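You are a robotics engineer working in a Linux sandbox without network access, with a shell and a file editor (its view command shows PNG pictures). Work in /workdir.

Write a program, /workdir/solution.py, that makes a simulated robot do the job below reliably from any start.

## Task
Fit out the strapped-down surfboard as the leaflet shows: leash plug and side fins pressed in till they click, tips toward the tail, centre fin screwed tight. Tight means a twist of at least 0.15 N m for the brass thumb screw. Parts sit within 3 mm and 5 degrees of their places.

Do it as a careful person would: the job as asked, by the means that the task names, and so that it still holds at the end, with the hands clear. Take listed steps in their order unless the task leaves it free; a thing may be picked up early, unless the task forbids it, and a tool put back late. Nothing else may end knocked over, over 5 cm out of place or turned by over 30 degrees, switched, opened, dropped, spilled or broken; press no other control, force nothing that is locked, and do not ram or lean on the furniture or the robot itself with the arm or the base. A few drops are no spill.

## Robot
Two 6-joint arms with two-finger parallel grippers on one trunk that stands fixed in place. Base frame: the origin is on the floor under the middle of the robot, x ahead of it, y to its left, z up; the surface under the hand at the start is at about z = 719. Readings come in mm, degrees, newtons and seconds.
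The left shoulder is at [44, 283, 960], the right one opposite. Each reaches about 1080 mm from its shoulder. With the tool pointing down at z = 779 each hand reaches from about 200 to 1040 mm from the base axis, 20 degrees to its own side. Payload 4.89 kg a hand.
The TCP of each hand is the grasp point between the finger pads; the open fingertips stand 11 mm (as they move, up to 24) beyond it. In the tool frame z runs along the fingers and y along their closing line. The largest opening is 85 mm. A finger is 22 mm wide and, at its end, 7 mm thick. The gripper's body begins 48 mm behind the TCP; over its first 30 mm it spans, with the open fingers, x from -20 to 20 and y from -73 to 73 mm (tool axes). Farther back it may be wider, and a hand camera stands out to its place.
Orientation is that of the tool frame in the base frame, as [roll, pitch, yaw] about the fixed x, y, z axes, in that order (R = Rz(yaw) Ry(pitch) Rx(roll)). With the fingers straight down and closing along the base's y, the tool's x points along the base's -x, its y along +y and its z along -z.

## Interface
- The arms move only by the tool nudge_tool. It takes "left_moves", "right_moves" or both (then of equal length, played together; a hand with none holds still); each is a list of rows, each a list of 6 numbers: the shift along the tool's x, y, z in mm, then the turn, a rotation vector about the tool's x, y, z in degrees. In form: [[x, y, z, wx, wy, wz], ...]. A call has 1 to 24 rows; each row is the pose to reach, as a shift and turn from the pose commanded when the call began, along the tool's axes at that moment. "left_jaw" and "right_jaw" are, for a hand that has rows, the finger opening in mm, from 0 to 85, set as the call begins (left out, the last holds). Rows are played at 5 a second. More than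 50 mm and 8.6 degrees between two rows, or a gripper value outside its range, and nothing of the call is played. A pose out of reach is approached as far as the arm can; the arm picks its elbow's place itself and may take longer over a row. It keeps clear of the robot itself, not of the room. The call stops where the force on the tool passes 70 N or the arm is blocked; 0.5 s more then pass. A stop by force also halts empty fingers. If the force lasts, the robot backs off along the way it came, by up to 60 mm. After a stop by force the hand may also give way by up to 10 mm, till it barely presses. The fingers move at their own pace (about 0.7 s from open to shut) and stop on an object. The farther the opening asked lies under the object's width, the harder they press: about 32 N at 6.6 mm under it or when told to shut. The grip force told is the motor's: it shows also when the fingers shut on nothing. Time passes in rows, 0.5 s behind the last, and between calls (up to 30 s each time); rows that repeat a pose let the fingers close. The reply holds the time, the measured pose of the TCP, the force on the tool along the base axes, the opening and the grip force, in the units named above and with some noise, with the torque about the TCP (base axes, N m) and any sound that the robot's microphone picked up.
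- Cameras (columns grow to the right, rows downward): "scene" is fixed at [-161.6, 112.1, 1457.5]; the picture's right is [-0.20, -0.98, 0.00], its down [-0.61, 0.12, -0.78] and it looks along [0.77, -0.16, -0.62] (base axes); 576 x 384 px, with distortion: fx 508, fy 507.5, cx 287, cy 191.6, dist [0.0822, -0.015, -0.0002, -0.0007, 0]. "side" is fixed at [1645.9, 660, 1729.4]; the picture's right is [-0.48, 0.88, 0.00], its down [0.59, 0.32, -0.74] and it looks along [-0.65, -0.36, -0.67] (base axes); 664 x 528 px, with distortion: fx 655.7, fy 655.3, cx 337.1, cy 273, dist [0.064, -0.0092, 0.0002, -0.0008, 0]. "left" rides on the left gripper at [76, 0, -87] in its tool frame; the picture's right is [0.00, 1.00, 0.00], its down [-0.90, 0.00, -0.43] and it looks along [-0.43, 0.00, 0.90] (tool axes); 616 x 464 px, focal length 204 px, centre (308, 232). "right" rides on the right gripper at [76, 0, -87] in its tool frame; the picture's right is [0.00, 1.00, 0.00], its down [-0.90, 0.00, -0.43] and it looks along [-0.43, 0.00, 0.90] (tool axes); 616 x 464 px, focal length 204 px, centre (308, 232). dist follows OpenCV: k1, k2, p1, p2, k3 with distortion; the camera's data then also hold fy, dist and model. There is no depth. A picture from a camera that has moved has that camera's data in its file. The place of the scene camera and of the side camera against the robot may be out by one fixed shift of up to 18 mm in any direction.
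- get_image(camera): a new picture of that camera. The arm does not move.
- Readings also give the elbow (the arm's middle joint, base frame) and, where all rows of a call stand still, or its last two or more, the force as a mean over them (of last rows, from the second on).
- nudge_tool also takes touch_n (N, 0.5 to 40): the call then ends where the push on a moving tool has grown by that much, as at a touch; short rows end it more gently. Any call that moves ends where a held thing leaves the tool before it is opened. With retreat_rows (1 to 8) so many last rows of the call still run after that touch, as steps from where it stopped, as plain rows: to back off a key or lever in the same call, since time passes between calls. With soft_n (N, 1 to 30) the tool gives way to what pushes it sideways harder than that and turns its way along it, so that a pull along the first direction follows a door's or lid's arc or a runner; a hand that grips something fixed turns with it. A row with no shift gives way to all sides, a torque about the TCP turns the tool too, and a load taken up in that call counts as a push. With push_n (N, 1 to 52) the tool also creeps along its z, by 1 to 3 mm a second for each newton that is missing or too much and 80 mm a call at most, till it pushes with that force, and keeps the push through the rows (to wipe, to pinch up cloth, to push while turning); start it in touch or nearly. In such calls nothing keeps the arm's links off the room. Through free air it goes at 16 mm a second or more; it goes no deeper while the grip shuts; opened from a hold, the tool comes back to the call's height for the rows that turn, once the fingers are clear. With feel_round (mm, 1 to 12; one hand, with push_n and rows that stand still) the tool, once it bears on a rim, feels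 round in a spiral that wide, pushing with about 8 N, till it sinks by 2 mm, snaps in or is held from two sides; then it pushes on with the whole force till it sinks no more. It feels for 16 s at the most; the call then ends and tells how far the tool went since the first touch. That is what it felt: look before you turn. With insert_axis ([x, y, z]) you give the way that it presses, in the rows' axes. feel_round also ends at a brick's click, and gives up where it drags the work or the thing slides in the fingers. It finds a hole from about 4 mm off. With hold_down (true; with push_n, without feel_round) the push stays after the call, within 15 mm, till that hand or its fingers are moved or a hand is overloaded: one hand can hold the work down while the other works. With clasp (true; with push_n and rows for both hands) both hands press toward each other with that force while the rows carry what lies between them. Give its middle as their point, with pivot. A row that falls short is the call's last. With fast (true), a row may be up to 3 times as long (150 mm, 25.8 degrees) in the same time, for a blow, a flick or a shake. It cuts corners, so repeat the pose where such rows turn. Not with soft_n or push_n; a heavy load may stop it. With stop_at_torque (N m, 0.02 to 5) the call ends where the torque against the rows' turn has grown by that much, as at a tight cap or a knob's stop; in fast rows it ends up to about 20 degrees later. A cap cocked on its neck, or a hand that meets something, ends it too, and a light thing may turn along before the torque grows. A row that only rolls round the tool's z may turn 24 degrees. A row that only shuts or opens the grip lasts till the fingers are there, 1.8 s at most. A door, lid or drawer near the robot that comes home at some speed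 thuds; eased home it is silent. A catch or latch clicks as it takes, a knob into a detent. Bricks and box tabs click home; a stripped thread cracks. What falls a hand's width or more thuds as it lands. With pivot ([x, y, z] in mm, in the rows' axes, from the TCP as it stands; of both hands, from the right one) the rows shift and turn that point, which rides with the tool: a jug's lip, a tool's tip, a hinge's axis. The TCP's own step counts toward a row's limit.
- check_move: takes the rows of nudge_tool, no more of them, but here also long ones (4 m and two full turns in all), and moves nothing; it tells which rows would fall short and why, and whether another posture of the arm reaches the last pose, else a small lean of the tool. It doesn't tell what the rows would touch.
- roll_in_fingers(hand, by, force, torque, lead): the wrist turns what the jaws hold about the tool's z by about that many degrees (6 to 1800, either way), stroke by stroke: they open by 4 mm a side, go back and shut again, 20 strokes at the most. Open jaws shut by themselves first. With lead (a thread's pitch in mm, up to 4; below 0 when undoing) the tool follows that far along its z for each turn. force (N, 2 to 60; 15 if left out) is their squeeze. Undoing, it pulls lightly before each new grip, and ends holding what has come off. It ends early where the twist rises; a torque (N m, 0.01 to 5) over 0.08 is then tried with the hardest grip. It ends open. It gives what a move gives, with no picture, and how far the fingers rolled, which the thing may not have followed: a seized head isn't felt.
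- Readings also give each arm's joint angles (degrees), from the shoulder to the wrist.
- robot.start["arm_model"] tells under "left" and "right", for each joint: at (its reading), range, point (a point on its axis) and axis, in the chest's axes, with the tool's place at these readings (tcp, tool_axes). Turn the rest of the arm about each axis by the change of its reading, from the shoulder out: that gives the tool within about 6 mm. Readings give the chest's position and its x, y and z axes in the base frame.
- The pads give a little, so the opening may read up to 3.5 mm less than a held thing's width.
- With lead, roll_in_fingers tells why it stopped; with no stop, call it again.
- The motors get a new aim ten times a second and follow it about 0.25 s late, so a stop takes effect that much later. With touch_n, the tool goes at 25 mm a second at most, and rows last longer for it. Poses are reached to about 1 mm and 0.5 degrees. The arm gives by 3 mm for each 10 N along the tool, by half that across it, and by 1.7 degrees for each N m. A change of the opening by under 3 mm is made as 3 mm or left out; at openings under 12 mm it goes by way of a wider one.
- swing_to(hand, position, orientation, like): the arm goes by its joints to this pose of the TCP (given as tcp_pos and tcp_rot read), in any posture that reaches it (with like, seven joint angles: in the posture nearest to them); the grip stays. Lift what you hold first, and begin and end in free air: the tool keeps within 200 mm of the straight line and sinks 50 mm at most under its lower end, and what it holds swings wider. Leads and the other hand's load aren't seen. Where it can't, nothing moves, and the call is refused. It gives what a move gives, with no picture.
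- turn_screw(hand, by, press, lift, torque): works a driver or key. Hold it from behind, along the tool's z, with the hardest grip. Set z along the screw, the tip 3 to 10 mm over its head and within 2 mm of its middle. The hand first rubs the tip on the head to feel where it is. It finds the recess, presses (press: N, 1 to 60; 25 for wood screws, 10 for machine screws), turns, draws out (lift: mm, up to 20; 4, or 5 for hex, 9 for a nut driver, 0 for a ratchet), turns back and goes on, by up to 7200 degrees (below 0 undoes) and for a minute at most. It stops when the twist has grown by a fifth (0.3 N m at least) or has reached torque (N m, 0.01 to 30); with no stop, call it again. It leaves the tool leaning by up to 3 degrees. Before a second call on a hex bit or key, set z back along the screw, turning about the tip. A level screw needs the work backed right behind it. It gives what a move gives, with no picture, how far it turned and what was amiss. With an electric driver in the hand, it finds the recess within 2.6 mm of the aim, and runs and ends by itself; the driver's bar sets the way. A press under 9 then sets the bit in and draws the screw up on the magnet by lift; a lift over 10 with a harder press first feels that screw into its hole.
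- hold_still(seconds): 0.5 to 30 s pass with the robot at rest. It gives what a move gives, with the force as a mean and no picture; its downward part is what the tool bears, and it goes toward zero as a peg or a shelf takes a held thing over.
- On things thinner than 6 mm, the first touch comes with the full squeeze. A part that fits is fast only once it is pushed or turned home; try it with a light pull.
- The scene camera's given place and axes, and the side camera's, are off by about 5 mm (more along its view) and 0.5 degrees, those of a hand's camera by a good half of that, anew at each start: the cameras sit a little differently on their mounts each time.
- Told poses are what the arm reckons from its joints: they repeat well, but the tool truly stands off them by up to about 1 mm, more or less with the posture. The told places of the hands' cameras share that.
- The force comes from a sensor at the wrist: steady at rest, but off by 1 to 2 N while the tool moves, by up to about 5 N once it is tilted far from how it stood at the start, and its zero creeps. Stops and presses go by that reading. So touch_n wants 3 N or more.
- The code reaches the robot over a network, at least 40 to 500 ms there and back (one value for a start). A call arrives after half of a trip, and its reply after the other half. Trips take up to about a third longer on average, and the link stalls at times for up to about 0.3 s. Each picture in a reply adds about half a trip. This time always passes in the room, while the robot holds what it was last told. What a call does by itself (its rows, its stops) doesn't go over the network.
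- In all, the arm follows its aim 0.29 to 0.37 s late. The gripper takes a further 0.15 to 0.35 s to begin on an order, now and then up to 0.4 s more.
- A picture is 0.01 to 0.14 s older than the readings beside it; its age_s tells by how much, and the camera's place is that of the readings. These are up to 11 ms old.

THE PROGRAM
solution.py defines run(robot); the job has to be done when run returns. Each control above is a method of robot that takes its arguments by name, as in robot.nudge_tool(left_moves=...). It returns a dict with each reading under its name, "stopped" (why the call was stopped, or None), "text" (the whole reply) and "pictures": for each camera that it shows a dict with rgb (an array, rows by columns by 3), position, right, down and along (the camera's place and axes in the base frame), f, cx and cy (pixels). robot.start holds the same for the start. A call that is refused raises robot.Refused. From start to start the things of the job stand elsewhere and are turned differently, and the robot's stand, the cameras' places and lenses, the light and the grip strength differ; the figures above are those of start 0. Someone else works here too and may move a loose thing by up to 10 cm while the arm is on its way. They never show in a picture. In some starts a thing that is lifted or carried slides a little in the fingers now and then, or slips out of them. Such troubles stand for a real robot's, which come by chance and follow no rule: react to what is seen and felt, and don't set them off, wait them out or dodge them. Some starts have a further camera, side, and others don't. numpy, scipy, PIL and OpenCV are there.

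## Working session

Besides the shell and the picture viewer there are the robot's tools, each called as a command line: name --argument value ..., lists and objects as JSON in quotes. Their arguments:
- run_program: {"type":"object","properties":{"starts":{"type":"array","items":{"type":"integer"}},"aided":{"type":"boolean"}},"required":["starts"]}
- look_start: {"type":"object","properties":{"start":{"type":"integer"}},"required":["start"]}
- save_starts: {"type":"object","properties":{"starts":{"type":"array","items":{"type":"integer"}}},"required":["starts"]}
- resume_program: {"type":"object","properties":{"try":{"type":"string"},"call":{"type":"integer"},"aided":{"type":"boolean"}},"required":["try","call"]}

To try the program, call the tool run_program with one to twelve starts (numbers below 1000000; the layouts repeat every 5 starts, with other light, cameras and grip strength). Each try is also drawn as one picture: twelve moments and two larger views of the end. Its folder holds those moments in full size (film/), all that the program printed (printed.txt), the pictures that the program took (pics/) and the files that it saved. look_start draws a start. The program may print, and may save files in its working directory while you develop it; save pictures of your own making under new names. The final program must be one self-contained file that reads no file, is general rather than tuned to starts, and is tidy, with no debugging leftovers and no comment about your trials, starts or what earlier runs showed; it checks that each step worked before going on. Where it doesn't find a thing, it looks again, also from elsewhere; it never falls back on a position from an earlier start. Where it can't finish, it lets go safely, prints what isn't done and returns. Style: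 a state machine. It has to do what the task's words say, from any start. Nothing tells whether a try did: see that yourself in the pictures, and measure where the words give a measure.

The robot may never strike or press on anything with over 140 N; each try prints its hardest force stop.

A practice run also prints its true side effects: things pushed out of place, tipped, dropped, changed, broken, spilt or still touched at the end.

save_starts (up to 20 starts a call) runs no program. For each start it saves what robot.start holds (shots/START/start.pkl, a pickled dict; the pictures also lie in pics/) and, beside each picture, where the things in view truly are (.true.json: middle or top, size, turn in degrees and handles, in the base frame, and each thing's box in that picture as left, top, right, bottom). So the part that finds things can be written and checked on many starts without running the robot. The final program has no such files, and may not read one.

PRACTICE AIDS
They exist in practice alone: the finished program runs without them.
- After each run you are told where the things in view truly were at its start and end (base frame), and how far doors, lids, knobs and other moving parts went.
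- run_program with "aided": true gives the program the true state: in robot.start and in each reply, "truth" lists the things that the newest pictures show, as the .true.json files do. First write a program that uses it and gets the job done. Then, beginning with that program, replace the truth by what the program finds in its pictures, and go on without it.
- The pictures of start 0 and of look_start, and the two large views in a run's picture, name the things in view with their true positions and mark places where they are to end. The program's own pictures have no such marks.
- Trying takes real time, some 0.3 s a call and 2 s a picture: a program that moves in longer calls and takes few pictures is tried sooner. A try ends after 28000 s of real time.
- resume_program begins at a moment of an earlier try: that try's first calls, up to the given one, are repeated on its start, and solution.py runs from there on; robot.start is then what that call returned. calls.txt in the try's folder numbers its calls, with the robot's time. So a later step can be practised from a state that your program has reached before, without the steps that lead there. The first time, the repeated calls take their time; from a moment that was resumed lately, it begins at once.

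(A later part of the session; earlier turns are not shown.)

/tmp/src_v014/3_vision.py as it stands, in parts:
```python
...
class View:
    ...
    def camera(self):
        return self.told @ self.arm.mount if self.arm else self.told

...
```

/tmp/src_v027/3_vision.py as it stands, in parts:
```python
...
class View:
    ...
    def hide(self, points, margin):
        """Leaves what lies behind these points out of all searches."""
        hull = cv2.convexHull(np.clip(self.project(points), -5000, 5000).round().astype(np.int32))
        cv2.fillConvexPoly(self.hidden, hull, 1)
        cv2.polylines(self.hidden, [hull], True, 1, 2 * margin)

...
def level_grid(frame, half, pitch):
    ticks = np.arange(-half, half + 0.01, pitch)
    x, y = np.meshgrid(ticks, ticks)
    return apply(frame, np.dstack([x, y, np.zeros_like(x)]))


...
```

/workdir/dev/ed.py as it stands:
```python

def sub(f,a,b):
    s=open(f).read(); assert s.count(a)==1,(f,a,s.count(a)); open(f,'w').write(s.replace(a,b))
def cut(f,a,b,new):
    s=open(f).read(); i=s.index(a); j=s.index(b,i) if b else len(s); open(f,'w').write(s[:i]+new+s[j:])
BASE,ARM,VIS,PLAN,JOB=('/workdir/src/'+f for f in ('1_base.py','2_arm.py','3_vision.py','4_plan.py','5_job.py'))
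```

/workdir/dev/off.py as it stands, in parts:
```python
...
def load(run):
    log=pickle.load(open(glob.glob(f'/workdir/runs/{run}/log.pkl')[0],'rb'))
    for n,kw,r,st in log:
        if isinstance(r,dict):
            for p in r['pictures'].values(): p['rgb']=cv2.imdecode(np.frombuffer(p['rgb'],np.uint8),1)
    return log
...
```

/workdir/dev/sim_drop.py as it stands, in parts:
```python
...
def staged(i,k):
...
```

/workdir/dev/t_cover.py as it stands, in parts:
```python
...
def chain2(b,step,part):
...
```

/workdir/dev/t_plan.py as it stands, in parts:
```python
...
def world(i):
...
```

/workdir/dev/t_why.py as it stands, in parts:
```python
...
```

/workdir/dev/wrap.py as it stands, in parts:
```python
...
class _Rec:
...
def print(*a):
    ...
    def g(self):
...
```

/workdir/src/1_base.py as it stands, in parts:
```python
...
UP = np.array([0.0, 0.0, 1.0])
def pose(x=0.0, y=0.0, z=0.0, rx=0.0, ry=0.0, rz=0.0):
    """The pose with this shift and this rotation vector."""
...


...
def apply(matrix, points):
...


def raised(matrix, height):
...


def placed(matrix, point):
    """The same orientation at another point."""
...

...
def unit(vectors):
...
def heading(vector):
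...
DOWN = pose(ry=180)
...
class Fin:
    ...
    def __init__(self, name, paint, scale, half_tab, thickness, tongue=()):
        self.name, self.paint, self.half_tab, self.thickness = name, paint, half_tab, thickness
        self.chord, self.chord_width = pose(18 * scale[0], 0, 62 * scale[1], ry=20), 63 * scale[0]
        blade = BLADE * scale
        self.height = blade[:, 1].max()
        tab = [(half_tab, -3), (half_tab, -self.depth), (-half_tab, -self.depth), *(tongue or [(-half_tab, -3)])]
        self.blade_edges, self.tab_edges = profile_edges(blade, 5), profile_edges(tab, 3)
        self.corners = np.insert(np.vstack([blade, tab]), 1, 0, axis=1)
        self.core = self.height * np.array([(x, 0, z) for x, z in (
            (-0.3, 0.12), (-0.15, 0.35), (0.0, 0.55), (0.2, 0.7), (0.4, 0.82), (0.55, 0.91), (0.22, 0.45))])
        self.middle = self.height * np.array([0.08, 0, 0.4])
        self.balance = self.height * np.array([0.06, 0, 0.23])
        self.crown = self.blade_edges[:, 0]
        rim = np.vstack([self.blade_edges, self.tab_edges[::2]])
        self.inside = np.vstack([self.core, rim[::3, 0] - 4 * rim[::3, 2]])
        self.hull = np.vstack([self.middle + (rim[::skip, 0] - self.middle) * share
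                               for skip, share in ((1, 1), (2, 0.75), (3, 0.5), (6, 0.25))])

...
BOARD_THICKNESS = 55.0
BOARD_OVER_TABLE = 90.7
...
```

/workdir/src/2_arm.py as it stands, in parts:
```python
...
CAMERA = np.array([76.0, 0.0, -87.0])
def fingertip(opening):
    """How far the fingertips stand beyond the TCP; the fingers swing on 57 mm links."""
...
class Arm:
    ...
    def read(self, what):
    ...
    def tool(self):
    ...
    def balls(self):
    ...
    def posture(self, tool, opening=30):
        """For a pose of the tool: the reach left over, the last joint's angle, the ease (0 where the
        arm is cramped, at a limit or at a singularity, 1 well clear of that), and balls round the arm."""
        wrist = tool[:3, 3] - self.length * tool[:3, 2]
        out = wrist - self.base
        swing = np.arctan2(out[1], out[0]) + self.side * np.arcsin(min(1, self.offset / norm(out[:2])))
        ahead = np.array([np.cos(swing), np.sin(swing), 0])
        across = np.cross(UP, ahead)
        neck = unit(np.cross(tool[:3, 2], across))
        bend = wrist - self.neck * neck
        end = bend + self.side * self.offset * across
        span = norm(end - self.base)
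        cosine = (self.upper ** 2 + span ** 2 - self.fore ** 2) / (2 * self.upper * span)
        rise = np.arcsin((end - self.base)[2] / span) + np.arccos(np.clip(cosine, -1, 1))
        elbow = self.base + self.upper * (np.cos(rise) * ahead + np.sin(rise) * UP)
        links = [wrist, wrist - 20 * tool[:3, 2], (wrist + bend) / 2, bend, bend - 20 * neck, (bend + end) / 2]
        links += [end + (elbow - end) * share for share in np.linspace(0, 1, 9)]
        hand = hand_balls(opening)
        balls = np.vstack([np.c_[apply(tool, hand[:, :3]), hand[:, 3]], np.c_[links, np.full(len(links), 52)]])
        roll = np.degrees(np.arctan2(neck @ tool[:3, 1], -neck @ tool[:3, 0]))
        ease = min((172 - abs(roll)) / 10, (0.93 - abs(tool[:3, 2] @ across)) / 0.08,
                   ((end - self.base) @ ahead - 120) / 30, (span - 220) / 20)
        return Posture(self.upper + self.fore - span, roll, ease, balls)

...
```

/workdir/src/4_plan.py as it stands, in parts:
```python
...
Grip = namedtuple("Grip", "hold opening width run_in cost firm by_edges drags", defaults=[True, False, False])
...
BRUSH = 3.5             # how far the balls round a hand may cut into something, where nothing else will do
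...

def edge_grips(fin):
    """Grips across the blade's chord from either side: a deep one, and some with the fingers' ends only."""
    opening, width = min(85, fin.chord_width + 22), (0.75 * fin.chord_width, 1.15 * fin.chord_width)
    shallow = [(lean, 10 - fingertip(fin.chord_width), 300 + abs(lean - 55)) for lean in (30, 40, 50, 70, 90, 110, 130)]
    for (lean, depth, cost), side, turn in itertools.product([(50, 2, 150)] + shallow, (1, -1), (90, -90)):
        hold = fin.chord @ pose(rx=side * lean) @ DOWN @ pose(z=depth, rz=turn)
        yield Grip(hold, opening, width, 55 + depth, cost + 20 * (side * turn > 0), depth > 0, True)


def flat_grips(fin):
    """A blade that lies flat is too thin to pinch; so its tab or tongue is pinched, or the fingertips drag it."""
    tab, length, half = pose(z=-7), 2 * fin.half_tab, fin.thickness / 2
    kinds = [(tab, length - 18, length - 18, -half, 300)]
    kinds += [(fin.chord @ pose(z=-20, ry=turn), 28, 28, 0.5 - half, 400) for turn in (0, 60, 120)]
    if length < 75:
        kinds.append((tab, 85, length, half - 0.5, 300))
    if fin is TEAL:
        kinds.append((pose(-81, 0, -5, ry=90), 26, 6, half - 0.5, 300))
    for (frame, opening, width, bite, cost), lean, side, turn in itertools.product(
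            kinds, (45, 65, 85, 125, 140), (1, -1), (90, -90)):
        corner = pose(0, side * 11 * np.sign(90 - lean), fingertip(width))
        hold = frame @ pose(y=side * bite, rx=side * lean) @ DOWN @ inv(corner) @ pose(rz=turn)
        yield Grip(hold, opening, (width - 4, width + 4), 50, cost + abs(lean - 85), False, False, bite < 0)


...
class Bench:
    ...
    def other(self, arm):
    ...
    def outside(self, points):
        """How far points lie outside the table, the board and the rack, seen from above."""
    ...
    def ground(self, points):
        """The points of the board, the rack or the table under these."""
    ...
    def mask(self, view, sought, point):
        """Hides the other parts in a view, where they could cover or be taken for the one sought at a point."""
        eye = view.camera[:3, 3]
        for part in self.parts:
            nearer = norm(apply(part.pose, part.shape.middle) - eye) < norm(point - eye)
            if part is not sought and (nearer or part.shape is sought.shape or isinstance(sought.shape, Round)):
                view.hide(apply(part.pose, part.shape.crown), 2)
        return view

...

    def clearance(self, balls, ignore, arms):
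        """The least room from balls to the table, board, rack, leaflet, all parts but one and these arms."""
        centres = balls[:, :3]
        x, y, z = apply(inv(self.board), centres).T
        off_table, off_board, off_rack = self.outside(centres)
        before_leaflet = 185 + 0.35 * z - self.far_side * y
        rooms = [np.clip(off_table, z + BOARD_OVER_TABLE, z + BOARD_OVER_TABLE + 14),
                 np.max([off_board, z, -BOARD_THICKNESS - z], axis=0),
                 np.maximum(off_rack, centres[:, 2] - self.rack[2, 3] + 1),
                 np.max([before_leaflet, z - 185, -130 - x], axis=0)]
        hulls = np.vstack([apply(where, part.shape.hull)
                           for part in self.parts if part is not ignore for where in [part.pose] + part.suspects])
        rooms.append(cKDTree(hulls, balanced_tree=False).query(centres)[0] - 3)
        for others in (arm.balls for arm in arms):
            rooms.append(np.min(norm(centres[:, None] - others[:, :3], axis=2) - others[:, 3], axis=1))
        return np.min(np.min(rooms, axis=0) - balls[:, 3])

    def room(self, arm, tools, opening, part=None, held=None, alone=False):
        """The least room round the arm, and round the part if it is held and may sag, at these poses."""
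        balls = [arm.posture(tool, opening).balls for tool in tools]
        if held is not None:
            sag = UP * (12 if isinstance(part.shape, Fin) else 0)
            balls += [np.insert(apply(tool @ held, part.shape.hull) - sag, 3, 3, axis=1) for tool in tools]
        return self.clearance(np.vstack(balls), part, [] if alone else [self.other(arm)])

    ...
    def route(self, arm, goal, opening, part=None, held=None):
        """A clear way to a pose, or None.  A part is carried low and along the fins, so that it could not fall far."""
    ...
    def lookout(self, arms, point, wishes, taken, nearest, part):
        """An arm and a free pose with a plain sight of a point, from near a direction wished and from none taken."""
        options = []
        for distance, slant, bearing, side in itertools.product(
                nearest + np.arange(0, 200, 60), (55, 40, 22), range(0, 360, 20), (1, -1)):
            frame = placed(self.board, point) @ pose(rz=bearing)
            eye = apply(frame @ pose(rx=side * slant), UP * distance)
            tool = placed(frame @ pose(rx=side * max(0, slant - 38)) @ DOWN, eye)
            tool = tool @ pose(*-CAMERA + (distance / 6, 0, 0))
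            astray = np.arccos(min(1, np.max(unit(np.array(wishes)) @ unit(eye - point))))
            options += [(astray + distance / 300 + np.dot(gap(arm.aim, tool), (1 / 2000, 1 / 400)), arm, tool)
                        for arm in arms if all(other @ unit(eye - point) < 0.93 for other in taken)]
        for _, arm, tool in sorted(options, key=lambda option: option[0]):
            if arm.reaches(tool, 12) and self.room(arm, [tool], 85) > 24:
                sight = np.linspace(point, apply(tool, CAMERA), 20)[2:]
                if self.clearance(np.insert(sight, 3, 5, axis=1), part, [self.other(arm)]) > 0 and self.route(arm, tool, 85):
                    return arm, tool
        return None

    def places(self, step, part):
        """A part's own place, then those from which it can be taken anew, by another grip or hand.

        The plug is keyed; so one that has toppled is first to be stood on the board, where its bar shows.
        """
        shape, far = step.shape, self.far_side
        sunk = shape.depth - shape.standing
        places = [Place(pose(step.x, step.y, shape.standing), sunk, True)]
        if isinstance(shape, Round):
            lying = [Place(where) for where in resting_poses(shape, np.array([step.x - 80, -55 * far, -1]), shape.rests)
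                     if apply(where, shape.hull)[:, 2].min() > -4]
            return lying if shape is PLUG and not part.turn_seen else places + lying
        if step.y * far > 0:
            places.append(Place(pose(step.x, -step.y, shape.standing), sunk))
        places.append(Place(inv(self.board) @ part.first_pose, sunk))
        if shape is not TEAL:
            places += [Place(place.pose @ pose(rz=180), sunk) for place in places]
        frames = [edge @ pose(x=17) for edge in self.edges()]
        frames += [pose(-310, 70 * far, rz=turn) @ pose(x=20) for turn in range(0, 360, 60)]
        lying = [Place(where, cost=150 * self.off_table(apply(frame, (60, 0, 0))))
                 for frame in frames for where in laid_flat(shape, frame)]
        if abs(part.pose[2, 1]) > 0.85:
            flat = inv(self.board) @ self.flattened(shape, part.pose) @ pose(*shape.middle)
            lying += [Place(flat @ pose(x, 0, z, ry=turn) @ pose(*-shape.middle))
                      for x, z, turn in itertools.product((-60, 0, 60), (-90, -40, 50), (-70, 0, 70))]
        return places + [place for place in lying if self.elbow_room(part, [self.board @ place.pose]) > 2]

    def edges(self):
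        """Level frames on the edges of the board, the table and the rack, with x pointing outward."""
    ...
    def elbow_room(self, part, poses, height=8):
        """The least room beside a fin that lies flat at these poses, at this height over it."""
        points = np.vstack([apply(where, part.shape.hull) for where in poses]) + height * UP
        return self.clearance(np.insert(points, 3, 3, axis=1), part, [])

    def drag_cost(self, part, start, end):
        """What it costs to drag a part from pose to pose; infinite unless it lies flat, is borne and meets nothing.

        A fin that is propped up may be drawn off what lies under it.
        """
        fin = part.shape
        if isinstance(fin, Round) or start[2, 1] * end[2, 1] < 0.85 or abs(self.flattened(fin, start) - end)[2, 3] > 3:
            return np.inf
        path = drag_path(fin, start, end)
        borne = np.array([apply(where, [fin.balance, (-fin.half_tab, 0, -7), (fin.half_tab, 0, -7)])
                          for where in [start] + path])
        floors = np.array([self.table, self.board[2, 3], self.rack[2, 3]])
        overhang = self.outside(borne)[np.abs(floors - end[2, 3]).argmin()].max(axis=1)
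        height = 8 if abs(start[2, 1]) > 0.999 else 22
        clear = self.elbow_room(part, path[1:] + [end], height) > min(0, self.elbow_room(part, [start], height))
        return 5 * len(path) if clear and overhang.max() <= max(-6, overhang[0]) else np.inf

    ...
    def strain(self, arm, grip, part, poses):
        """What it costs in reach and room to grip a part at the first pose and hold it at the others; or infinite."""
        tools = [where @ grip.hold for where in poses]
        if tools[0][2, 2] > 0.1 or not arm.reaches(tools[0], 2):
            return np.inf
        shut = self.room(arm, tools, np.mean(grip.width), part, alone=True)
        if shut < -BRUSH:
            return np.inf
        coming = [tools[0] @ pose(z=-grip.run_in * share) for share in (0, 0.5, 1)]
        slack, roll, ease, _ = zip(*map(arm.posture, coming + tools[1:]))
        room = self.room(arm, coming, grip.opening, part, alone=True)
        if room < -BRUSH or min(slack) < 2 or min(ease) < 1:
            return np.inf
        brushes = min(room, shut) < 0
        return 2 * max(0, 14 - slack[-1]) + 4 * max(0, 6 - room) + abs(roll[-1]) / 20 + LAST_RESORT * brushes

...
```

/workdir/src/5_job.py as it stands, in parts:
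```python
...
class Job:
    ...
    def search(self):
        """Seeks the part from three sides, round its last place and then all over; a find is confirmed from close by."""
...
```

```bash
cd /workdir && cat > dev/t_chk.py <<'E'
exec(open('/workdir/dev/t_plan.py').read().split("if __name__")[0])
import re,collections
b=world(0); A={a.name:a for a in b.arms}; out=pickle.load(open('/workdir/runs/036_start0/chk.pkl','rb'))
def geo(self,tool):
        wrist = tool[:3, 3] - self.length * tool[:3, 2]
        out = wrist - self.base
        swing = np.arctan2(out[1], out[0]) + self.side * np.arcsin(min(1, self.offset / norm(out[:2])))
        ahead = np.array([np.cos(swing), np.sin(swing), 0])
        across = np.cross(UP, ahead)
        neck = unit(np.cross(tool[:3, 2], across))
        bend = wrist - self.neck * neck
        end = bend + self.side * self.offset * across
        span = norm(end - self.base)
        cosine = (self.upper ** 2 + span ** 2 - self.fore ** 2) / (2 * self.upper * span)
        rise = np.arcsin((end - self.base)[2] / span) + np.arccos(np.clip(cosine, -1, 1))
        elbow = self.base + self.upper * (np.cos(rise) * ahead + np.sin(rise) * UP)
        f=unit(end-elbow); j5=np.degrees(np.arctan2(f@ahead,f[2]))%360+np.degrees(np.arctan2(neck[2],neck@ahead))
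        return dict(swing=-self.side*np.degrees(swing),j5=j5,end=end,bend=bend,wrist=wrist,span=span,ah=(end-self.base)@ahead,elbow=elbow)
if __name__=='__main__':
  a=A['left']; print(a.upper,a.fore,a.offset,a.neck,a.length, geo(a,pose(429.1, -78.0, 849.2,*Rotation.from_euler('xyz',[136.2, 60.0, 104.4],degrees=True).as_rotvec(degrees=True))))
  C=collections.Counter(); L=[]
  for n,st,t in out:
    a=A[n]; m=re.search(r'\(row (\d+): ([^;]*); short by ([\d.]+) mm and ([\d.]+)',t); why=m and m[2][:30]; e=min(a.posture(s).ease for s in st)
    if min(a.posture(s).slack for s in st)<0: continue
    C[why,e>=1]+=1
    if m and e>=1: g=geo(a,st[int(m[1])-1]); L.append((why,n[0],int(m[1])-len(st),m[3],m[4],round(g['swing']),round(g['j5']),g['end'].round(),g['wrist'].round(),round(g['span']),round(g['ah'])))
  print(C)
  for l in sorted(L,key=lambda l:(l[0],float(l[3]))): print(*l)
E
python3 dev/t_chk.py | head -70
```

```text
425.0016120952701 392.0513719227301 133.95832000000001 100.01722999999991 241.98851000000002 {'swing': np.float64(48.4696251072365), 'j5': np.float64(241.19951858840074), 'end': array([304.18, 144.3 , 844.11]), 'bend': array([203.89,  55.49, 844.11]), 'wrist': array([229.26,  26.85, 936.53]), 'span': np.float64(386.11343956376083), 'ah': np.float64(368.2810759710993), 'elbow': array([ 275.58,  176.59, 1233.79])}
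Counter({(None, np.True_): 684, (None, np.False_): 83, ('joint 6 at its end (1 is at th', np.True_): 60, ("the arm would meet the robot's", np.False_): 57, ('the arm would meet the other a', np.True_): 41, ('the arm would meet the other a', np.False_): 16, ('joint 6 at its end (1 is at th', np.False_): 11, ('joint 4 at its end (1 is at th', np.False_): 11, ("the arm would meet the robot's", np.True_): 5, ('joint 4 at its end (1 is at th', np.True_): 2})
joint 4 at its end (1 is at th l 0 35.0 0.0 -20 278 [343. 522. 806.] [389. 396. 906.] 338 301
joint 4 at its end (1 is at th r 0 67.0 0.0 -15 279 [ 364. -501.  749.] [ 400. -372.  849.] 379 314
joint 6 at its end (1 is at th l -1 6.0 71.0 -104 25 [  -1.  671. 1245.] [ 127.  713. 1145.] 384 258
joint 6 at its end (1 is at th l -1 11.0 47.0 6 -10 [ 796.  344. 1227.] [ 771.  211. 1128.] 787 740
joint 6 at its end (1 is at th l -1 14.0 38.0 -3 230 [402. 436. 883.] [461. 305. 968.] 350 342
joint 6 at its end (1 is at th l -1 19.0 77.0 32 27 [ 457.  173. 1270.] [ 404.   48. 1172.] 561 468
joint 6 at its end (1 is at th r -1 19.0 52.0 50 174 [ 247. -193. 1014.] [ 204.  -35. 1049.] 300 295
joint 6 at its end (1 is at th r -1 19.0 44.0 3 192 [ 613. -390. 1050.] [ 653. -254. 1138.] 561 554
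joint 6 at its end (1 is at th r -1 20.0 50.0 17 157 [ 358. -326. 1218.] [ 389. -177. 1286.] 405 313
joint 6 at its end (1 is at th l -1 21.0 59.0 38 87 [ 318.  219. 1050.] [277.  81. 965.] 339 327
joint 6 at its end (1 is at th l -1 21.0 74.0 29 7 [ 679.   81. 1236.] [ 623.  -42. 1137.] 758 706
joint 6 at its end (1 is at th r -1 22.0 52.0 16 192 [ 402. -322. 1104.] [ 417. -179. 1188.] 384 356
joint 6 at its end (1 is at th l -1 24.0 48.0 15 209 [646. 266. 922.] [ 643.  128. 1016.] 607 606
joint 6 at its end (1 is at th l -1 25.0 58.0 32 110 [ 652.   45. 1160.] [ 665. -121. 1174.] 729 701
joint 6 at its end (1 is at th r -1 25.0 63.0 41 174 [ 376. -142. 1079.] [ 346.   10. 1141.] 437 421
joint 6 at its end (1 is at th l -1 26.0 51.0 41 58 [ 590.  -33. 1324.] [ 574. -196. 1288.] 787 698
joint 6 at its end (1 is at th r -1 27.0 53.0 54 72 [ 412.   58. 1158.] [ 348.  198. 1091.] 626 594
joint 6 at its end (1 is at th r -1 28.0 65.0 35 73 [ 644.  -15. 1311.] [ 650.  152. 1302.] 793 711
joint 6 at its end (1 is at th r -1 28.0 80.0 66 14 [ 302.  125. 1187.] [ 176.  170. 1087.] 638 597
joint 6 at its end (1 is at th l -2 29.0 63.0 44 68 [ 297.  191. 1236.] [ 256.   45. 1167.] 430 330
joint 6 at its end (1 is at th r -1 30.0 53.0 58 94 [ 355.   51. 1205.] [ 292.  203. 1177.] 607 555
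joint 6 at its end (1 is at th l -1 31.0 59.0 50 4 [ 564. -171. 1212.] [ 484. -283. 1118.] 816 776
joint 6 at its end (1 is at th l -1 35.0 67.0 55 96 [ 488. -201. 1122.] [ 434. -359. 1119.] 771 754
joint 6 at its end (1 is at th l -2 35.0 76.0 29 68 [ 516.  165. 1133.] [ 501.   20. 1052.] 550 522
joint 6 at its end (1 is at th r -1 35.0 91.0 56 94 [ 269. -115. 1339.] [ 215.   44. 1333.] 529 370
joint 6 at its end (1 is at th l -1 36.0 73.0 38 221 [410. 147. 923.] [ 361.   15. 1013.] 446 444
joint 6 at its end (1 is at th r -1 36.0 72.0 38 184 [ 456. -114. 1156.] [ 410.   19. 1245.] 538 501
joint 6 at its end (1 is at th r -1 36.0 73.0 60 206 [322.  29. 900.] [234. 144. 984.] 523 520
joint 6 at its end (1 is at th r -1 36.0 64.0 38 190 [ 594.    3. 1011.] [ 538.  129. 1105.] 684 682
joint 6 at its end (1 is at th r -1 36.0 48.0 38 213 [570. -15. 933.] [ 498.   99. 1032.] 651 651
joint 6 at its end (1 is at th l -1 37.0 77.0 47 44 [ 529.  -83. 1052.] [ 453. -197.  957.] 694 688
joint 6 at its end (1 is at th r -1 37.0 68.0 33 220 [627. -50. 815.] [561.  67. 914.] 693 677
joint 6 at its end (1 is at th l -1 38.0 63.0 73 44 [ 251. -218. 1135.] [ 135. -296. 1045.] 688 666
joint 6 at its end (1 is at th r -1 38.0 68.0 41 224 [507. -26. 941.] [ 422.   78. 1040.] 596 595
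joint 6 at its end (1 is at th r -2 38.0 72.0 48 79 [ 327. -126. 1249.] [ 286.   27. 1197.] 491 397
joint 6 at its end (1 is at th l -2 39.0 44.0 22 222 [ 306.  319. 1010.] [ 294.  179. 1101.] 271 266
joint 6 at its end (1 is at th r -1 39.0 56.0 32 230 [597. -87. 855.] [526.  27. 955.] 641 632
joint 6 at its end (1 is at th r -2 39.0 71.0 50 71 [ 308. -120. 1283.] [ 257.   29. 1226.] 505 389
joint 6 at its end (1 is at th r -1 39.0 72.0 36 173 [ 584.  -34. 1062.] [ 552.  109. 1143.] 658 650
joint 6 at its end (1 is at th l -1 40.0 75.0 52 144 [ 478. -108. 1023.] [ 430. -263. 1063.] 677 674
joint 6 at its end (1 is at th l -2 41.0 69.0 47 98 [ 381.   80. 1226.] [ 350.  -83. 1202.] 538 467
joint 6 at its end (1 is at th r -1 41.0 78.0 56 105 [ 431.  135. 1164.] [ 375.  292. 1163.] 698 667
joint 6 at its end (1 is at th l -1 42.0 73.0 42 179 [ 589.  -61. 1018.] [ 532. -191. 1107.] 717 715
joint 6 at its end (1 is at th l -1 43.0 63.0 50 115 [ 496. -103. 1203.] [ 454. -263. 1230.] 723 681
joint 6 at its end (1 is at th l -1 43.0 64.0 62 68 [ 395. -223. 1238.] [ 320. -369. 1205.] 777 725
joint 6 at its end (1 is at th r -1 44.0 68.0 51 114 [ 426.   34. 1157.] [ 384.  196. 1156.] 615 583
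joint 6 at its end (1 is at th r -1 44.0 83.0 56 166 [ 416.  111. 1145.] [ 336.  233. 1227.] 665 639
joint 6 at its end (1 is at th r -1 44.0 71.0 65 84 [ 301.   92. 1341.] [ 223.  239. 1328.] 682 566
joint 6 at its end (1 is at th r -1 45.0 97.0 65 111 [ 279.   42. 1163.] [ 200.  189. 1149.] 550 512
joint 6 at its end (1 is at th r -1 45.0 68.0 61 157 [ 279.  -26. 1214.] [ 198.  103. 1282.] 518 451
joint 6 at its end (1 is at th r -1 46.0 64.0 48 135 [ 450.   15. 1085.] [ 416.  178. 1105.] 598 584
joint 6 at its end (1 is at th l -1 48.0 65.0 62 162 [ 367. -157.  992.] [ 287. -291. 1051.] 654 653
joint 6 at its end (1 is at th l -1 49.0 59.0 49 150 [ 515.  -94. 1183.] [ 458. -232. 1258.] 721 686
joint 6 at its end (1 is at th r -1 50.0 83.0 62 222 [358. 131. 887.] [245. 203. 987.] 630 626
joint 6 at its end (1 is at th r -1 51.0 90.0 51 111 [ 510.  141. 1105.] [ 468.  303. 1113.] 734 719
joint 6 at its end (1 is at th l -1 52.0 90.0 61 69 [ 440. -253. 1217.] [ 372. -405. 1205.] 815 773
joint 6 at its end (1 is at th l -1 53.0 68.0 59 200 [ 398. -133. 1023.] [ 296. -222. 1121.] 651 648
joint 6 at its end (1 is at th r -1 53.0 88.0 53 175 [ 425.   73. 1120.] [ 349.  195. 1205.] 634 613
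joint 6 at its end (1 is at th r -1 58.0 75.0 61 191 [357. 108. 965.] [ 267.  221. 1049.] 606 606
joint 6 at its end (1 is at th r -1 59.0 67.0 61 171 [432. 248. 928.] [ 341.  360. 1013.] 766 765
joint 6 at its end (1 is at th r -2 66.0 77.0 68 120 [ 253.   65. 1160.] [ 166.  207. 1163.] 559 522
joint 6 at its end (1 is at th r -1 66.0 95.0 68 156 [ 343.  279. 1067.] [ 242.  387. 1145.] 762 754
the arm would meet the other a r -1 7.0 1.0 65 74 [ 295.   77. 1286.] [ 212.  215. 1242.] 639 550
the arm would meet the other a l 0 8.0 0.0 62 116 [ 321.  -78. 1049.] [ 247. -227. 1026.] 569 563
the arm would meet the other a l -1 18.0 1.0 64 161 [ 372. -214. 1044.] [ 281. -334. 1117.] 711 706
the arm would meet the other a l -1 18.0 1.0 65 141 [ 314. -129. 1044.] [ 233. -273. 1070.] 611 605
the arm would meet the other a l -1 25.0 5.0 62 224 [ 394. -203.  907.] [ 269. -254. 1006.] 709 707
the arm would meet the other a l -1 26.0 2.0 74 136 [ 212.  -95. 1166.] [ 110. -223. 1200.] 575 537Exception ignored on flushing sys.stdout:
BrokenPipeError: [Errno 32] Broken pipe
```

```bash
cd /workdir && cat > /tmp/q.py <<'E'
exec(open('/workdir/dev/t_chk.py').read().split("if __name__=='__main__':\n  a=A")[0])
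L=[]
for n,st,t in out:
    a=A[n]; m=re.search(r'\(row (\d+): ([^;]*); short by ([\d.]+) mm and ([\d.]+)',t); why=m and m[2]
    if m and 'body' not in why: continue
    P=a.posture(st[-1]); B=P.balls[-15:-6]; d=norm(B[:,:2],axis=1); k=d.argmin()
    if P.ease>=1 or m and d[k]>190: L.append((round(d[k]),k,B[k,:3].round(),m and (int(m[1])-len(st),m[3]),round(P.ease,1)))
for l in sorted(L,key=lambda l:l[0]):
    if l[0]<215 or l[3] and l[4]>=.7: print(*l)
E
python3 /tmp/q.py
```

```text
16 1 [ 15.  -5. 738.] (-2, '138.0') 1.6
55 4 [ 51. -21. 912.] (0, '56.0') 2.1
68 1 [  59.   34. 1084.] None 2.5
87 4 [  87.    3. 1111.] None 5.9
89 4 [ 89.   6. 823.] (0, '22.0') 5.9
95 0 [ 58.  75. 820.] (-2, '186.0') 4.7
98 1 [ 90. -37. 828.] (0, '131.0') 7.4
98 4 [ 90. -38. 812.] (0, '36.0') 7.1
99 1 [ 99.  -9. 997.] None 3.3
103 1 [ 90. -51. 908.] (0, '33.0') 2.5
107 1 [  18. -106.  956.] (0, '29.0') 1.2
116 4 [ 115.   17. 1073.] None 5.9
121 4 [117. -27. 898.] None 3.3
122 4 [ 120.  -17. 1015.] None 5.5
123 1 [120. -26. 783.] (-1, '33.0') 1.9
131 4 [128. -26. 894.] None 8.4
135 4 [131.  32. 966.] None 6.3
137 4 [133. -35. 829.] (0, '18.0') 5.3
143 1 [  34. -139.  960.] (-3, '59.0') 1.1
147 1 [146. -19. 814.] (-1, '3.0') 7.6
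149 1 [ 148.   -8. 1039.] None 1.1
152 4 [149. -28. 917.] None 7.2
153 4 [148. -37. 810.] (0, '36.0') 2.4
162 1 [155. -46. 826.] (0, '131.0') 2.5
163 4 [ 148.  -69. 1061.] None 7.5
166 4 [ 133.   99. 1109.] None 4.9
167 4 [166. -23. 946.] None 2.7
168 4 [130. 105. 929.] None 4.6
174 4 [160.  71. 706.] (0, '137.0') 7.5
175 4 [ 137. -108.  861.] None 4.9
181 4 [163.  79. 821.] (0, '28.0') 6.3
182 4 [ 177.  -41. 1142.] None 6.5
184 4 [ 156.   99. 1092.] None 6.7
184 4 [179.  43. 691.] (0, '145.0') 8.5
184 1 [ 154. -100.  965.] None 3.2
185 1 [164.  85. 991.] None 2.5
188 3 [138. 127. 896.] None 3.0
191 1 [ 170.  -87. 1038.] None 3.8
193 1 [  5. 193. 938.] (-2, '135.0') 0.1
194 1 [194.  -5. 755.] (-1, '54.0') 2.2
198 1 [  69. -186.  868.] (-3, '4.0') 0.7
201 4 [123. 159. 703.] (-2, '140.0') 3.7
202 1 [197. -46. 900.] None 7.6
203 4 [ 188.  -76. 1103.] None 9.2
204 4 [ 168.  115. 1119.] None 6.4
204 1 [ 53. 197. 728.] (-1, '130.0') 1.3
204 4 [204.   6. 932.] None 7.4
205 1 [190.  77. 976.] None 2.2
205 4 [189.  79. 798.] (0, '37.0') 5.8
206 4 [203.  33. 932.] None 9.3
207 4 [ 207.   -5. 1002.] None 7.6
207 4 [207.  15. 874.] None 8.2
208 4 [196. -72. 706.] (0, '124.0') 7.8
209 4 [ 188.   91. 1127.] None 7.5
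213 1 [177. 119. 857.] (0, '102.0') 1.7
214 4 [ 206.   59. 1201.] None 8.9
245 1 [ 165. -181.  753.] (-2, '72.0') 4.0
247 0 [ 122. -214.  772.] (-3, '16.0') 1.4
252 4 [190. 166. 733.] (0, '98.0') 4.6
264 1 [ 140. -224.  784.] (-2, '43.0') 0.9
272 4 [187. 197. 985.] (-1, '21.0') 0.8
285 4 [ 205. -199.  730.] (-2, '88.0') 3.6
290 4 [ 197. -212.  709.] (-2, '64.0') 3.3
359 1 [ 257. -251.  761.] (-2, '83.0') 3.8
364 4 [259. 255. 684.] (0, '151.0') 0.7
396 1 [246. 311. 758.] (-2, '22.0') 2.0
410 8 [ 349. -215. 1050.] (-1, '25.0') 3.6
438 4 [368. 237. 738.] (-1, '32.0') 0.7
467 4 [434. 174. 931.] (-1, '30.0') 1.0
471 4 [272. 385. 691.] (-1, '100.0') 1.8
567 4 [ 524. -217.  869.] (0, '145.0') 1.1
569 4 [ 548. -156.  804.] (-1, '6.0') 0.9
604 4 [260. 545. 851.] (0, '22.0') 0.7
612 6 [ 19. 612. 824.] (-1, '92.0') 0.9
783 8 [ 666.  411. 1057.] (-1, '28.0') 1.0
```

```bash
cd /workdir && cat > /tmp/q.py <<'E'
exec(open('/workdir/dev/t_chk.py').read().split("if __name__=='__main__':\n  a=A")[0])
img=np.full((700,1400,3),255,np.uint8)
def pt(p,c,r=3):
    cv2.circle(img,(int(p[0]),int(700-abs(p[1]))),r,c,-1); cv2.circle(img,(int(700+p[0]),int(700-(p[2]-550)*2)),r,c,-1)
for k in range(0,700,100):
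    for o in (0,700): cv2.line(img,(k+o,0),(k+o,700),(200,200,200))
    cv2.line(img,(0,k),(1400,k),(200,200,200))
for n,st,t in out:
    a=A[n]; m=re.search(r'\(row (\d+): ([^;]*); short by ([\d.]+) mm and ([\d.]+)',t); why=m and m[2]
    if m and ('body' not in why or int(m[1])!=len(st)): continue
    T=raised(st[-1],float(m[3]) if m else 0); g=geo(a,T)
    if m: print(g['bend'].round(),g['end'].round(),g['wrist'].round(),m[3],m[4],round(g['j5']),round(g['span']),round(a.posture(T).ease,1))
    if g['bend'][2]<(880 if m else 830): pt(g['bend'],(0,0,255) if m else (0,160,0))
cv2.imwrite('/tmp/a.png',img)
E
python3 /tmp/q.py
```

```text
[ 56. -40. 966.] [185.  -3. 966.] [  84. -136.  954.] 56.0 0.0 144 441 2.1
[  62. -144.  890.] [ 192. -112.  890.] [  58. -128.  988.] 127.0 0.0 247 552 0.7
[164.  65. 862.] [270. 147. 862.] [184.  38. 956.] 137.0 0.0 245 358 6.9
[  37. -118.  886.] [168. -90. 886.] [  36. -113.  985.] 29.0 0.0 244 527 1.2
[261. 546. 853.] [138. 599. 853.] [263. 550. 753.] 22.0 0.0 114 223 0.1
[270. 254. 852.] [289. 386. 852.] [323. 246. 936.] 151.0 1.0 251 256 0.7
[106. 153. 997.] [209. 237. 997.] [ 124.  130. 1093.] 90.0 0.0 235 239 0.7
[196. 162. 850.] [272. 272. 850.] [225. 142. 944.] 98.0 0.0 259 281 3.1
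[ 538. -231. 1014.] [ 632. -135. 1014.] [ 610. -301. 1017.] 145.0 0.0 100 798 1.1
[156. -52. 857.] [275.  10. 857.] [ 195. -126.  912.] 36.0 0.0 194 474 2.4
[100. -43. 858.] [224.   7. 858.] [103. -52. 957.] 131.0 0.0 247 456 7.4
[302.  78. 866.] [381. 187. 866.] [347.  46. 949.] 116.0 0.0 224 408 0.2
[170. 146. 861.] [258. 247. 861.] [196. 123. 955.] 102.0 0.0 257 281 1.7
[139. -48. 861.] [259.  11. 861.] [ 170. -113.  931.] 18.0 0.0 205 466 5.3
[181.  41. 856.] [288. 122. 856.] [191.  27. 954.] 145.0 0.0 252 389 8.5
[190. 157. 954.] [270. 264. 954.] [258. 106. 900.] 32.0 0.0 138 261 0.0
[178. -55. 858.] [294.  11. 858.] [175. -50. 957.] 131.0 0.0 253 482 2.5
[  70. -120.  868.] [ 188. -183.  868.] [107. -50. 930.] 33.0 0.0 223 284 2.5
[ 95. -28. 865.] [216. -84. 865.] [118.  21. 949.] 36.0 0.0 228 382 7.1
[199. -69. 850.] [ 298. -159.  850.] [214. -52. 947.] 124.0 0.0 252 370 7.5
[191.  84. 855.] [308.  18. 855.] [204. 107. 951.] 37.0 0.0 230 514 5.8
[ 91.  11. 864.] [215. -40. 864.] [101.  36. 960.] 22.0 0.0 240 422 5.9
[168.  90. 864.] [288.  30. 864.] [197. 147. 941.] 28.0 0.0 205 513 6.3
[175.  60. 950.] [292.  -5. 950.] [ 197.   98. 1040.] 137.0 0.0 213 475 0.5
```

View /tmp/a.png

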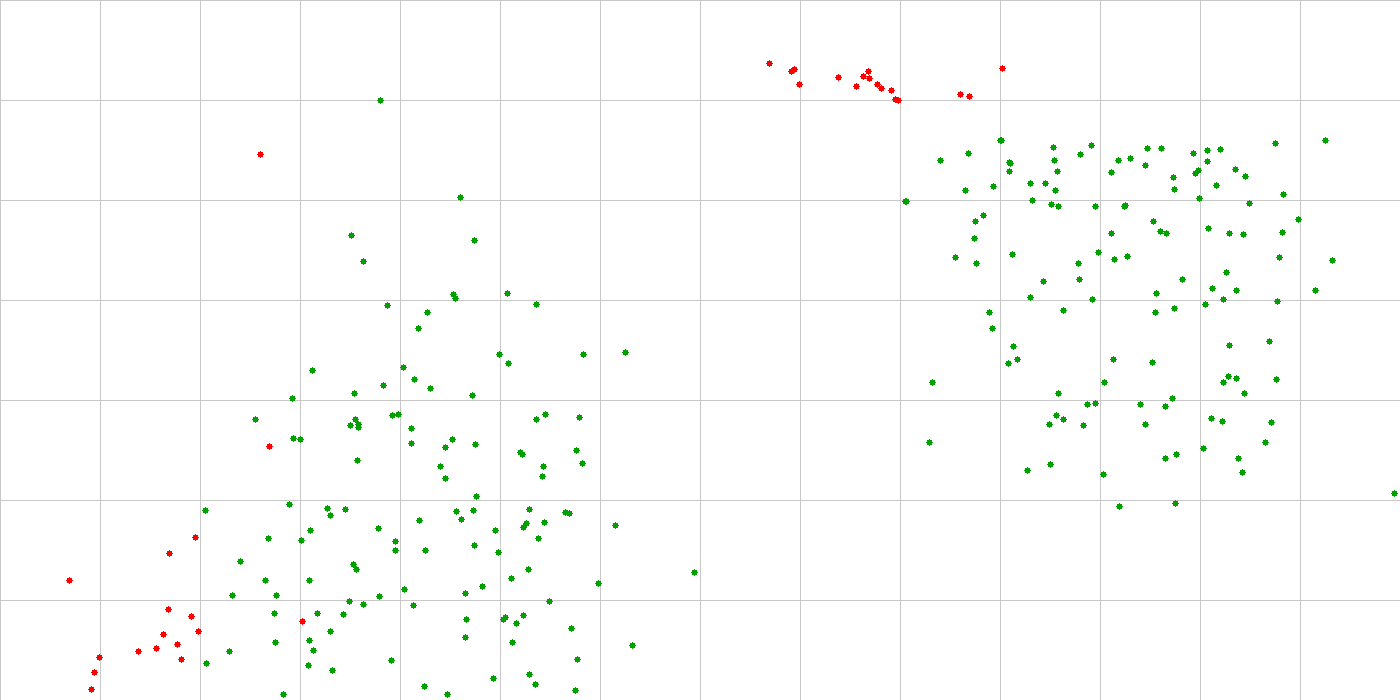

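```bash
cd /workdir && cp -r src /tmp/src_v036 && cat > /tmp/e.py <<'E'
exec(open('/workdir/dev/ed.py').read())
sub(ARM,'''        ease = min((172 - abs(roll)) / 10, (0.93 - abs(tool[:3, 2] @ across)) / 0.08,
                   ((end - self.base) @ ahead - 120) / 30, (span - 220) / 20)
''','''        pitch = 90 + heading((neck @ ahead, neck[2])) - heading(((end - elbow) @ ahead, (end - elbow)[2]))
        off_trunk = min(point[0] - (215 if point[2] < self.base[2] - 75 else 130) for point in (wrist, bend))
        ease = min((172 - abs(roll)) / 10, (270 - pitch) / 6, (0.93 - abs(tool[:3, 2] @ across)) / 0.08,
                   ((end - self.base) @ ahead - 120) / 30, (span - 240) / 25, off_trunk / 15)
''')
sub(BASE,'''        self.chord, self.chord_width = pose(18 * scale[0], 0, 62 * scale[1], ry=20), 63 * scale[0]
''','''        self.chord, self.chord_width = pose(18 * scale[0], 0, 62 * scale[1], ry=20), 63 * scale[0]
        self.tip_chord, self.tip_width = pose(42.9 * scale[0], 0, 90.2 * scale[1], ry=43), 38 * scale[0]
''')
cut(PLAN,'def edge_grips','def flat_grips','''def edge_grips(fin):
    """Grips across the blade from either side, at its middle or near its tip.

    The blade tapers, so that it squeezes out unless the fingers reach well past it.
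    """
    middle, tip = (fin.chord, fin.chord_width), (fin.tip_chord, fin.tip_width)
    kinds = [(middle, 50, 2 + fingertip(fin.chord_width), 150), (middle, 50, 15.5, 450), (middle, 60, 13, 450),
             (middle, 70, 10.5, 450), (middle, 90, 8, 550), (tip, 70, 11, 500), (tip, 90, 6, 500), (tip, 110, 5, 550)]
    kinds += [(middle, lean, 10, 1200) for lean in (30, 40, 50, 110, 130)]
    for ((chord, width), lean, bite, cost), side, turn in itertools.product(kinds, (1, -1), (90, -90)):
        hold = chord @ pose(rx=side * lean) @ DOWN @ pose(z=bite - fingertip(width), rz=turn)
        yield Grip(hold, min(85, width + 22), (0.75 * width, 1.15 * width + 2), 37 + bite,
                   cost + 20 * (side * turn > 0), bite > 16, True)


''')
cut(PLAN,'    def clearance(self','    def room(self','''    def clearances(self, balls, ignore, arms):
        """The least room from balls to each of the table, board, rack, leaflet, all parts but one and these arms."""
        centres = balls[:, :3]
        x, y, z = apply(inv(self.board), centres).T
        off_table, off_board, off_rack = self.outside(centres)
        before_leaflet = 185 + 0.35 * z - self.far_side * y
        rooms = [np.maximum(off_table - 25, np.clip(off_table, z + BOARD_OVER_TABLE, z + BOARD_OVER_TABLE + 14)),
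                 np.max([off_board, z, -BOARD_THICKNESS - z], axis=0),
                 np.maximum(off_rack, centres[:, 2] - self.rack[2, 3] + 1),
                 np.max([before_leaflet, z - 185, -130 - x], axis=0)]
        hulls = np.vstack([apply(where, part.shape.hull)
                           for part in self.parts if part is not ignore for where in [part.pose] + part.suspects])
        rooms.append(cKDTree(hulls, balanced_tree=False).query(centres)[0] - 3)
        for others in (arm.balls for arm in arms):
            rooms.append(np.min(norm(centres[:, None] - others[:, :3], axis=2) - others[:, 3], axis=1))
        return np.min(rooms - balls[:, 3], axis=1)

''')
sub(PLAN,"return self.clearance(np.vstack(balls), part, [] if alone else [self.other(arm)])","return min(self.clearances(np.vstack(balls), part, [] if alone else [self.other(arm)]))")
sub(PLAN,'''                sight = np.linspace(point, apply(tool, CAMERA), 20)[2:]
                if self.clearance(np.insert(sight, 3, 5, axis=1), part, [self.other(arm)]) > 0 and self.route(arm, tool, 85):
''','''                sight = np.insert(np.linspace(point, apply(tool, CAMERA), 20)[2:], 3, 5, axis=1)
                if min(self.clearances(sight, part, [self.other(arm)])) > 0 and self.route(arm, tool, 85):
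''')
sub(PLAN,"if self.elbow_room(part, [self.board @ place.pose]) > 2]","if min(self.elbow_room(part, [self.board @ place.pose])) > 2]")
sub(PLAN,'''        """The least room beside a fin that lies flat at these poses, at this height over it."""''','''        """The clearances beside a fin that lies flat at these poses, at this height over it."""''')
sub(PLAN,"return self.clearance(np.insert(points, 3, 3, axis=1), part, [])","return self.clearances(np.insert(points, 3, 3, axis=1), part, [])")
sub(PLAN,"        clear = self.elbow_room(part, path[1:] + [end], height) > min(0, self.elbow_room(part, [start], height))\n","        tolerated = np.minimum(0, self.elbow_room(part, [start], height))\n        clear = all(self.elbow_room(part, path[1:] + [end], height) > tolerated)\n")
sub(PLAN,"frames = [edge @ pose(x=17) for edge in self.edges()]","frames = [edge @ pose(x=0.19 * shape.height) for edge in self.edges()]")
sub(PLAN,'''        room = self.room(arm, coming, grip.opening, part, alone=True)
        if room < -BRUSH or min(slack) < 2 or min(ease) < 1:
            return np.inf
''','''        if min(slack) < 2 or min(ease) < 1:
            return np.inf
        room = self.room(arm, coming, grip.opening, part, alone=True)
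        column = [raised(tool, height) for tool in tools[1:] for height in (-13, 14, 28)]
        shut = min(shut, self.room(arm, tools[:1] + column[-3:], np.mean(grip.width), part, alone=True))
        if min(room, shut) < -BRUSH:
            return np.inf
''')
sub(PLAN,'''        """Hides the other parts in a view, where they could cover or be taken for the one sought at a point."""
        eye = view.camera[:3, 3]
''','''        """Hides what could cover the part sought at a point, or be taken for it."""
        eye = view.camera[:3, 3]
        deck = self.ground(level_grid(placed(self.board, np.r_[point[:2], self.board[2, 3]]), 120, 4))
        deck = deck[deck[..., 2] > point[2] + BOARD_THICKNESS]
        if len(deck):
            view.hide(np.vstack([deck, deck - 30 * UP]), 2)
''')
E
python3 /tmp/e.py && grep -n "clearance(" src/*.py dev/*.py | cut -c1-120; sed -n '/^def chain2/,/^if __name/p' dev/sim_drop.py; cat dev/t_case.py; nproc
```

```text
dev/t_case.py:12:    rs=[b.clearance(x[None],part,[]) for x in balls]; i=int(np.argmin(rs)); return '%.0f t%d b%d%s'%(rs
dev/t_cover.py:36:        if b.clearance(np.insert(apply(p.pose,p.shape.hull),3,2,axis=1),p,[])>0: break
dev/t_why.py:3:    rs=[b.clearance(x[None],part,[]) for x in balls]; i=int(np.argmin(rs)); return '%.0f b%d%s'%(rs[i],i%
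exec(open('/workdir/dev/t_cover.py').read().split("if __name__=='__main__'")[0])
SH={s.name:s for s in (PLUG,SCREW,TEAL,ORANGE,YELLOW)}
def case(name):
    d=pickle.load(open(f'/workdir/dev/cases/{name}.pkl','rb')); link=Link(types.SimpleNamespace(start=d['start'])); arms=[Arm(link,n) for n in('left','right')]
    b=Bench(arms,d['board']); b.rack=d['rack']; b.table_edge=d['edge']
    for n,w,sl,fp,fi in d['parts']:
        p=Part(SH[n],w,sl); p.first_pose=fp; p.fitted=fi; b.parts.append(p)
    for a in arms: park(a)
    p=b.parts[d['who']]; p.turn_seen=tilt(p.pose)<3
    return b,[s for s in leaflet(b.far_side) if s.name==d['step']][0],p
def who(b,balls,part):
    rs=[b.clearance(x[None],part,[]) for x in balls]; i=int(np.argmin(rs)); return '%.0f t%d b%d%s'%(rs[i],i//(len(balls)//4),i%(len(balls)//4),apply(inv(b.board),balls[i,:3]).round().astype(int))
def explain(b,s,p,lim=-12):
    places=b.places(s,p)
    print('places',len(places),'dragable',''.join('.x'[int(b.drag_cost(p,p.pose,b.board@q.pose)<np.inf)] for q in places))
    for arm in b.arms:
        for g in grips_for(p.shape):
          for w in alike(p.shape,p.pose):
            tool=w@g.hold
            if tool[2,2]>0.1: continue
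            tools=[tool, tool @ pose(z=-g.run_in / 2), tool @ pose(z=-g.run_in), raised(tool, 26)]
            P=[arm.posture(t,g.opening) for t in tools]
            sl,e=min(q.slack for q in P),min(q.ease for q in P)
            r=b.room(arm,tools,g.opening,p,alone=True)
            if sl<-10 or r<lim or e<0: continue
            print('  ',arm.name,round(g.cost),'D'*g.drags+'E'*g.by_edges,'lean %.0f'%(180-tilt(tool)),'s%.0f e%.1f'%(sl,e),who(b,np.vstack([q.balls for q in P]),p),''.join('.x'[int(min(b.strain(arm,g,p,[x,raised(x,26)]) for x in alike(p.shape,b.board@q.pose))<np.inf)] for q in places))
if __name__=='__main__':
    for n in sys.argv[1:]:
        b,s,p=case(n); print(n,s.name,six(inv(b.board)@p.pose)); t=time.time(); w=p.pose; o=chain2(b,s,p); print(o,round(time.time()-t)); o[-1][0] in 'NL' and explain(b,s,p)
2
```

```bash
cd /workdir && sed -i 's/b\.clearance(\(x\[None\],part,\[\]\))/min(b.clearances(\1))/; s/b.clearance(np.insert(apply(p.pose,p.shape.hull),3,2,axis=1),p,\[\])/min(b.clearances(np.insert(apply(p.pose,p.shape.hull),3,2,axis=1),p,[]))/' dev/t_case.py dev/t_cover.py dev/t_why.py && sed -n 1,30p dev/t_cover.py && cat > dev/t_std.py <<'E'
exec(open('/workdir/dev/t_cover.py').read().split("if __name__=='__main__'")[0])
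def one(i): return [' '.join(chain2(*staged(i,k))) for k in range(7)]
if __name__=='__main__':
    for o in Pool().imap(one,range(5)): print(' | '.join(o))
E
OMP_NUM_THREADS=1 python3 dev/t_std.py
```

```text
exec(open('/workdir/dev/t_plan.py').read().split("if __name__")[0])
from multiprocessing import Pool
def chain2(b,step,part):
    out=[]
    for k in range(7):
        part.turn_seen=tilt(part.pose)<3; places=b.places(step,part)
        for a in b.arms: park(a)
        for allowed in (places[:1],places[:2],places[:6],places):
            move=b.plan(part,allowed)
            if move.cost<(np.inf if allowed is places else LAST_RESORT): break
        else: return out+['NOPLAN']
        c,arm,g,part.pose,place=move
        if c>LAST_RESORT: out.append('!')
        if not b.route(arm,part.pose@g.hold@pose(z=-g.run_in),85): return out+['NOROUTE0']
        arm.aim=arm.within_reach(b.lift_off(part.shape,part.pose)[-1]@g.hold,1)
        if g.drags:
            if any(b.strain(arm,g,part,[w])==np.inf for w in drag_path(part.shape,part.pose,b.board@place.pose)): out.append('short')
            out.append('drag')
        elif not b.route(arm,arm.within_reach(raised(b.board@place.pose@g.hold,40+place.sunk),2),np.mean(g.width),part,inv(g.hold)): return out+['NOROUTE1']
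        part.pose=b.board@place.pose
        out.append('%s%d%s'%(arm.name[0],g.cost,'' if place.final else '>%s%d'%('gs'[int(place.sunk>0)],place.pose[0,3])))
        if place.final and g.firm: return out
    return out+['LOOP']
def scene(seed):
    r=np.random.default_rng(seed); i=seed%5; b=world(i); steps=leaflet(b.far_side); k=r.choice([1,3,4,5,6])
    for s in steps[:k]:
        p=[p for p in b.parts if p.shape is s.shape and not p.fitted][0]; p.fitted=True; p.slot=None; p.pose=b.board@pose(s.x,s.y,s.shape.seated)
    s=steps[k]; p=[p for p in b.parts if p.shape is s.shape and not p.fitted][0]; p.slot=None
    while True:
        x=r.uniform(s.x,200); y=np.interp(x,(s.x,100,350),(s.y,s.y*r.uniform(0.5,1),-69))+r.normal(0,15)multiprocessing.pool.RemoteTraceback: 
"""
Traceback (most recent call last):
  File "/workdir/dev/t_std.py", line 2, in one
    def one(i): return [' '.join(chain2(*staged(i,k))) for k in range(7)]
                                         ^^^^^^
NameError: name 'staged' is not defined
"""

The above exception was the direct cause of the following exception:

Traceback (most recent call last):
  File "/workdir/dev/t_std.py", line 4, in <module>
    for o in Pool().imap(one,range(5)): print(' | '.join(o))
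             ~~~~~~~~~~~^^^^^^^^^^^^^^
NameError: name 'staged' is not defined
```

```bash
cd /workdir && sed -i '1s|.*|exec(open("/workdir/dev/t_drops.py").read().split("if __name__==\x27__main__\x27:\\n    try")[0])|' dev/t_std.py && OMP_NUM_THREADS=1 python3 dev/t_std.py && cp dev/cases/res.pkl /tmp/res_old.pkl && cat > /tmp/q.py <<'E'
import pickle
o=pickle.load(open('/workdir/dev/cases/res.pkl','rb'))
print(' '.join(str(n) for n,c in o.items() if 'drag' in c))
E
python3 /tmp/q.py
```

```text
r0 | l0 | l0 | l35 | l0 | l0 | l0
l0 | l0 | l0 | l25 | l0 | l0 | l0
r0 | r0 | r20 | r10>s-299 l150 | r10 | r45 | r0
r0 | r0 | r0 | r0>s-299 l150 | r0 | r30 | r0
r0 | l0 | l0 | l10 | l0 | l0 | l0
16 17 39 41 43 44 55 101 102 103 106 107 108 112 113 117 119 126 127 157 172 174 177 178 182 184 185 197 198 242 244 248 249 252 253 254 258 259 265 269 312 314 319 320 321 323 327 329
```

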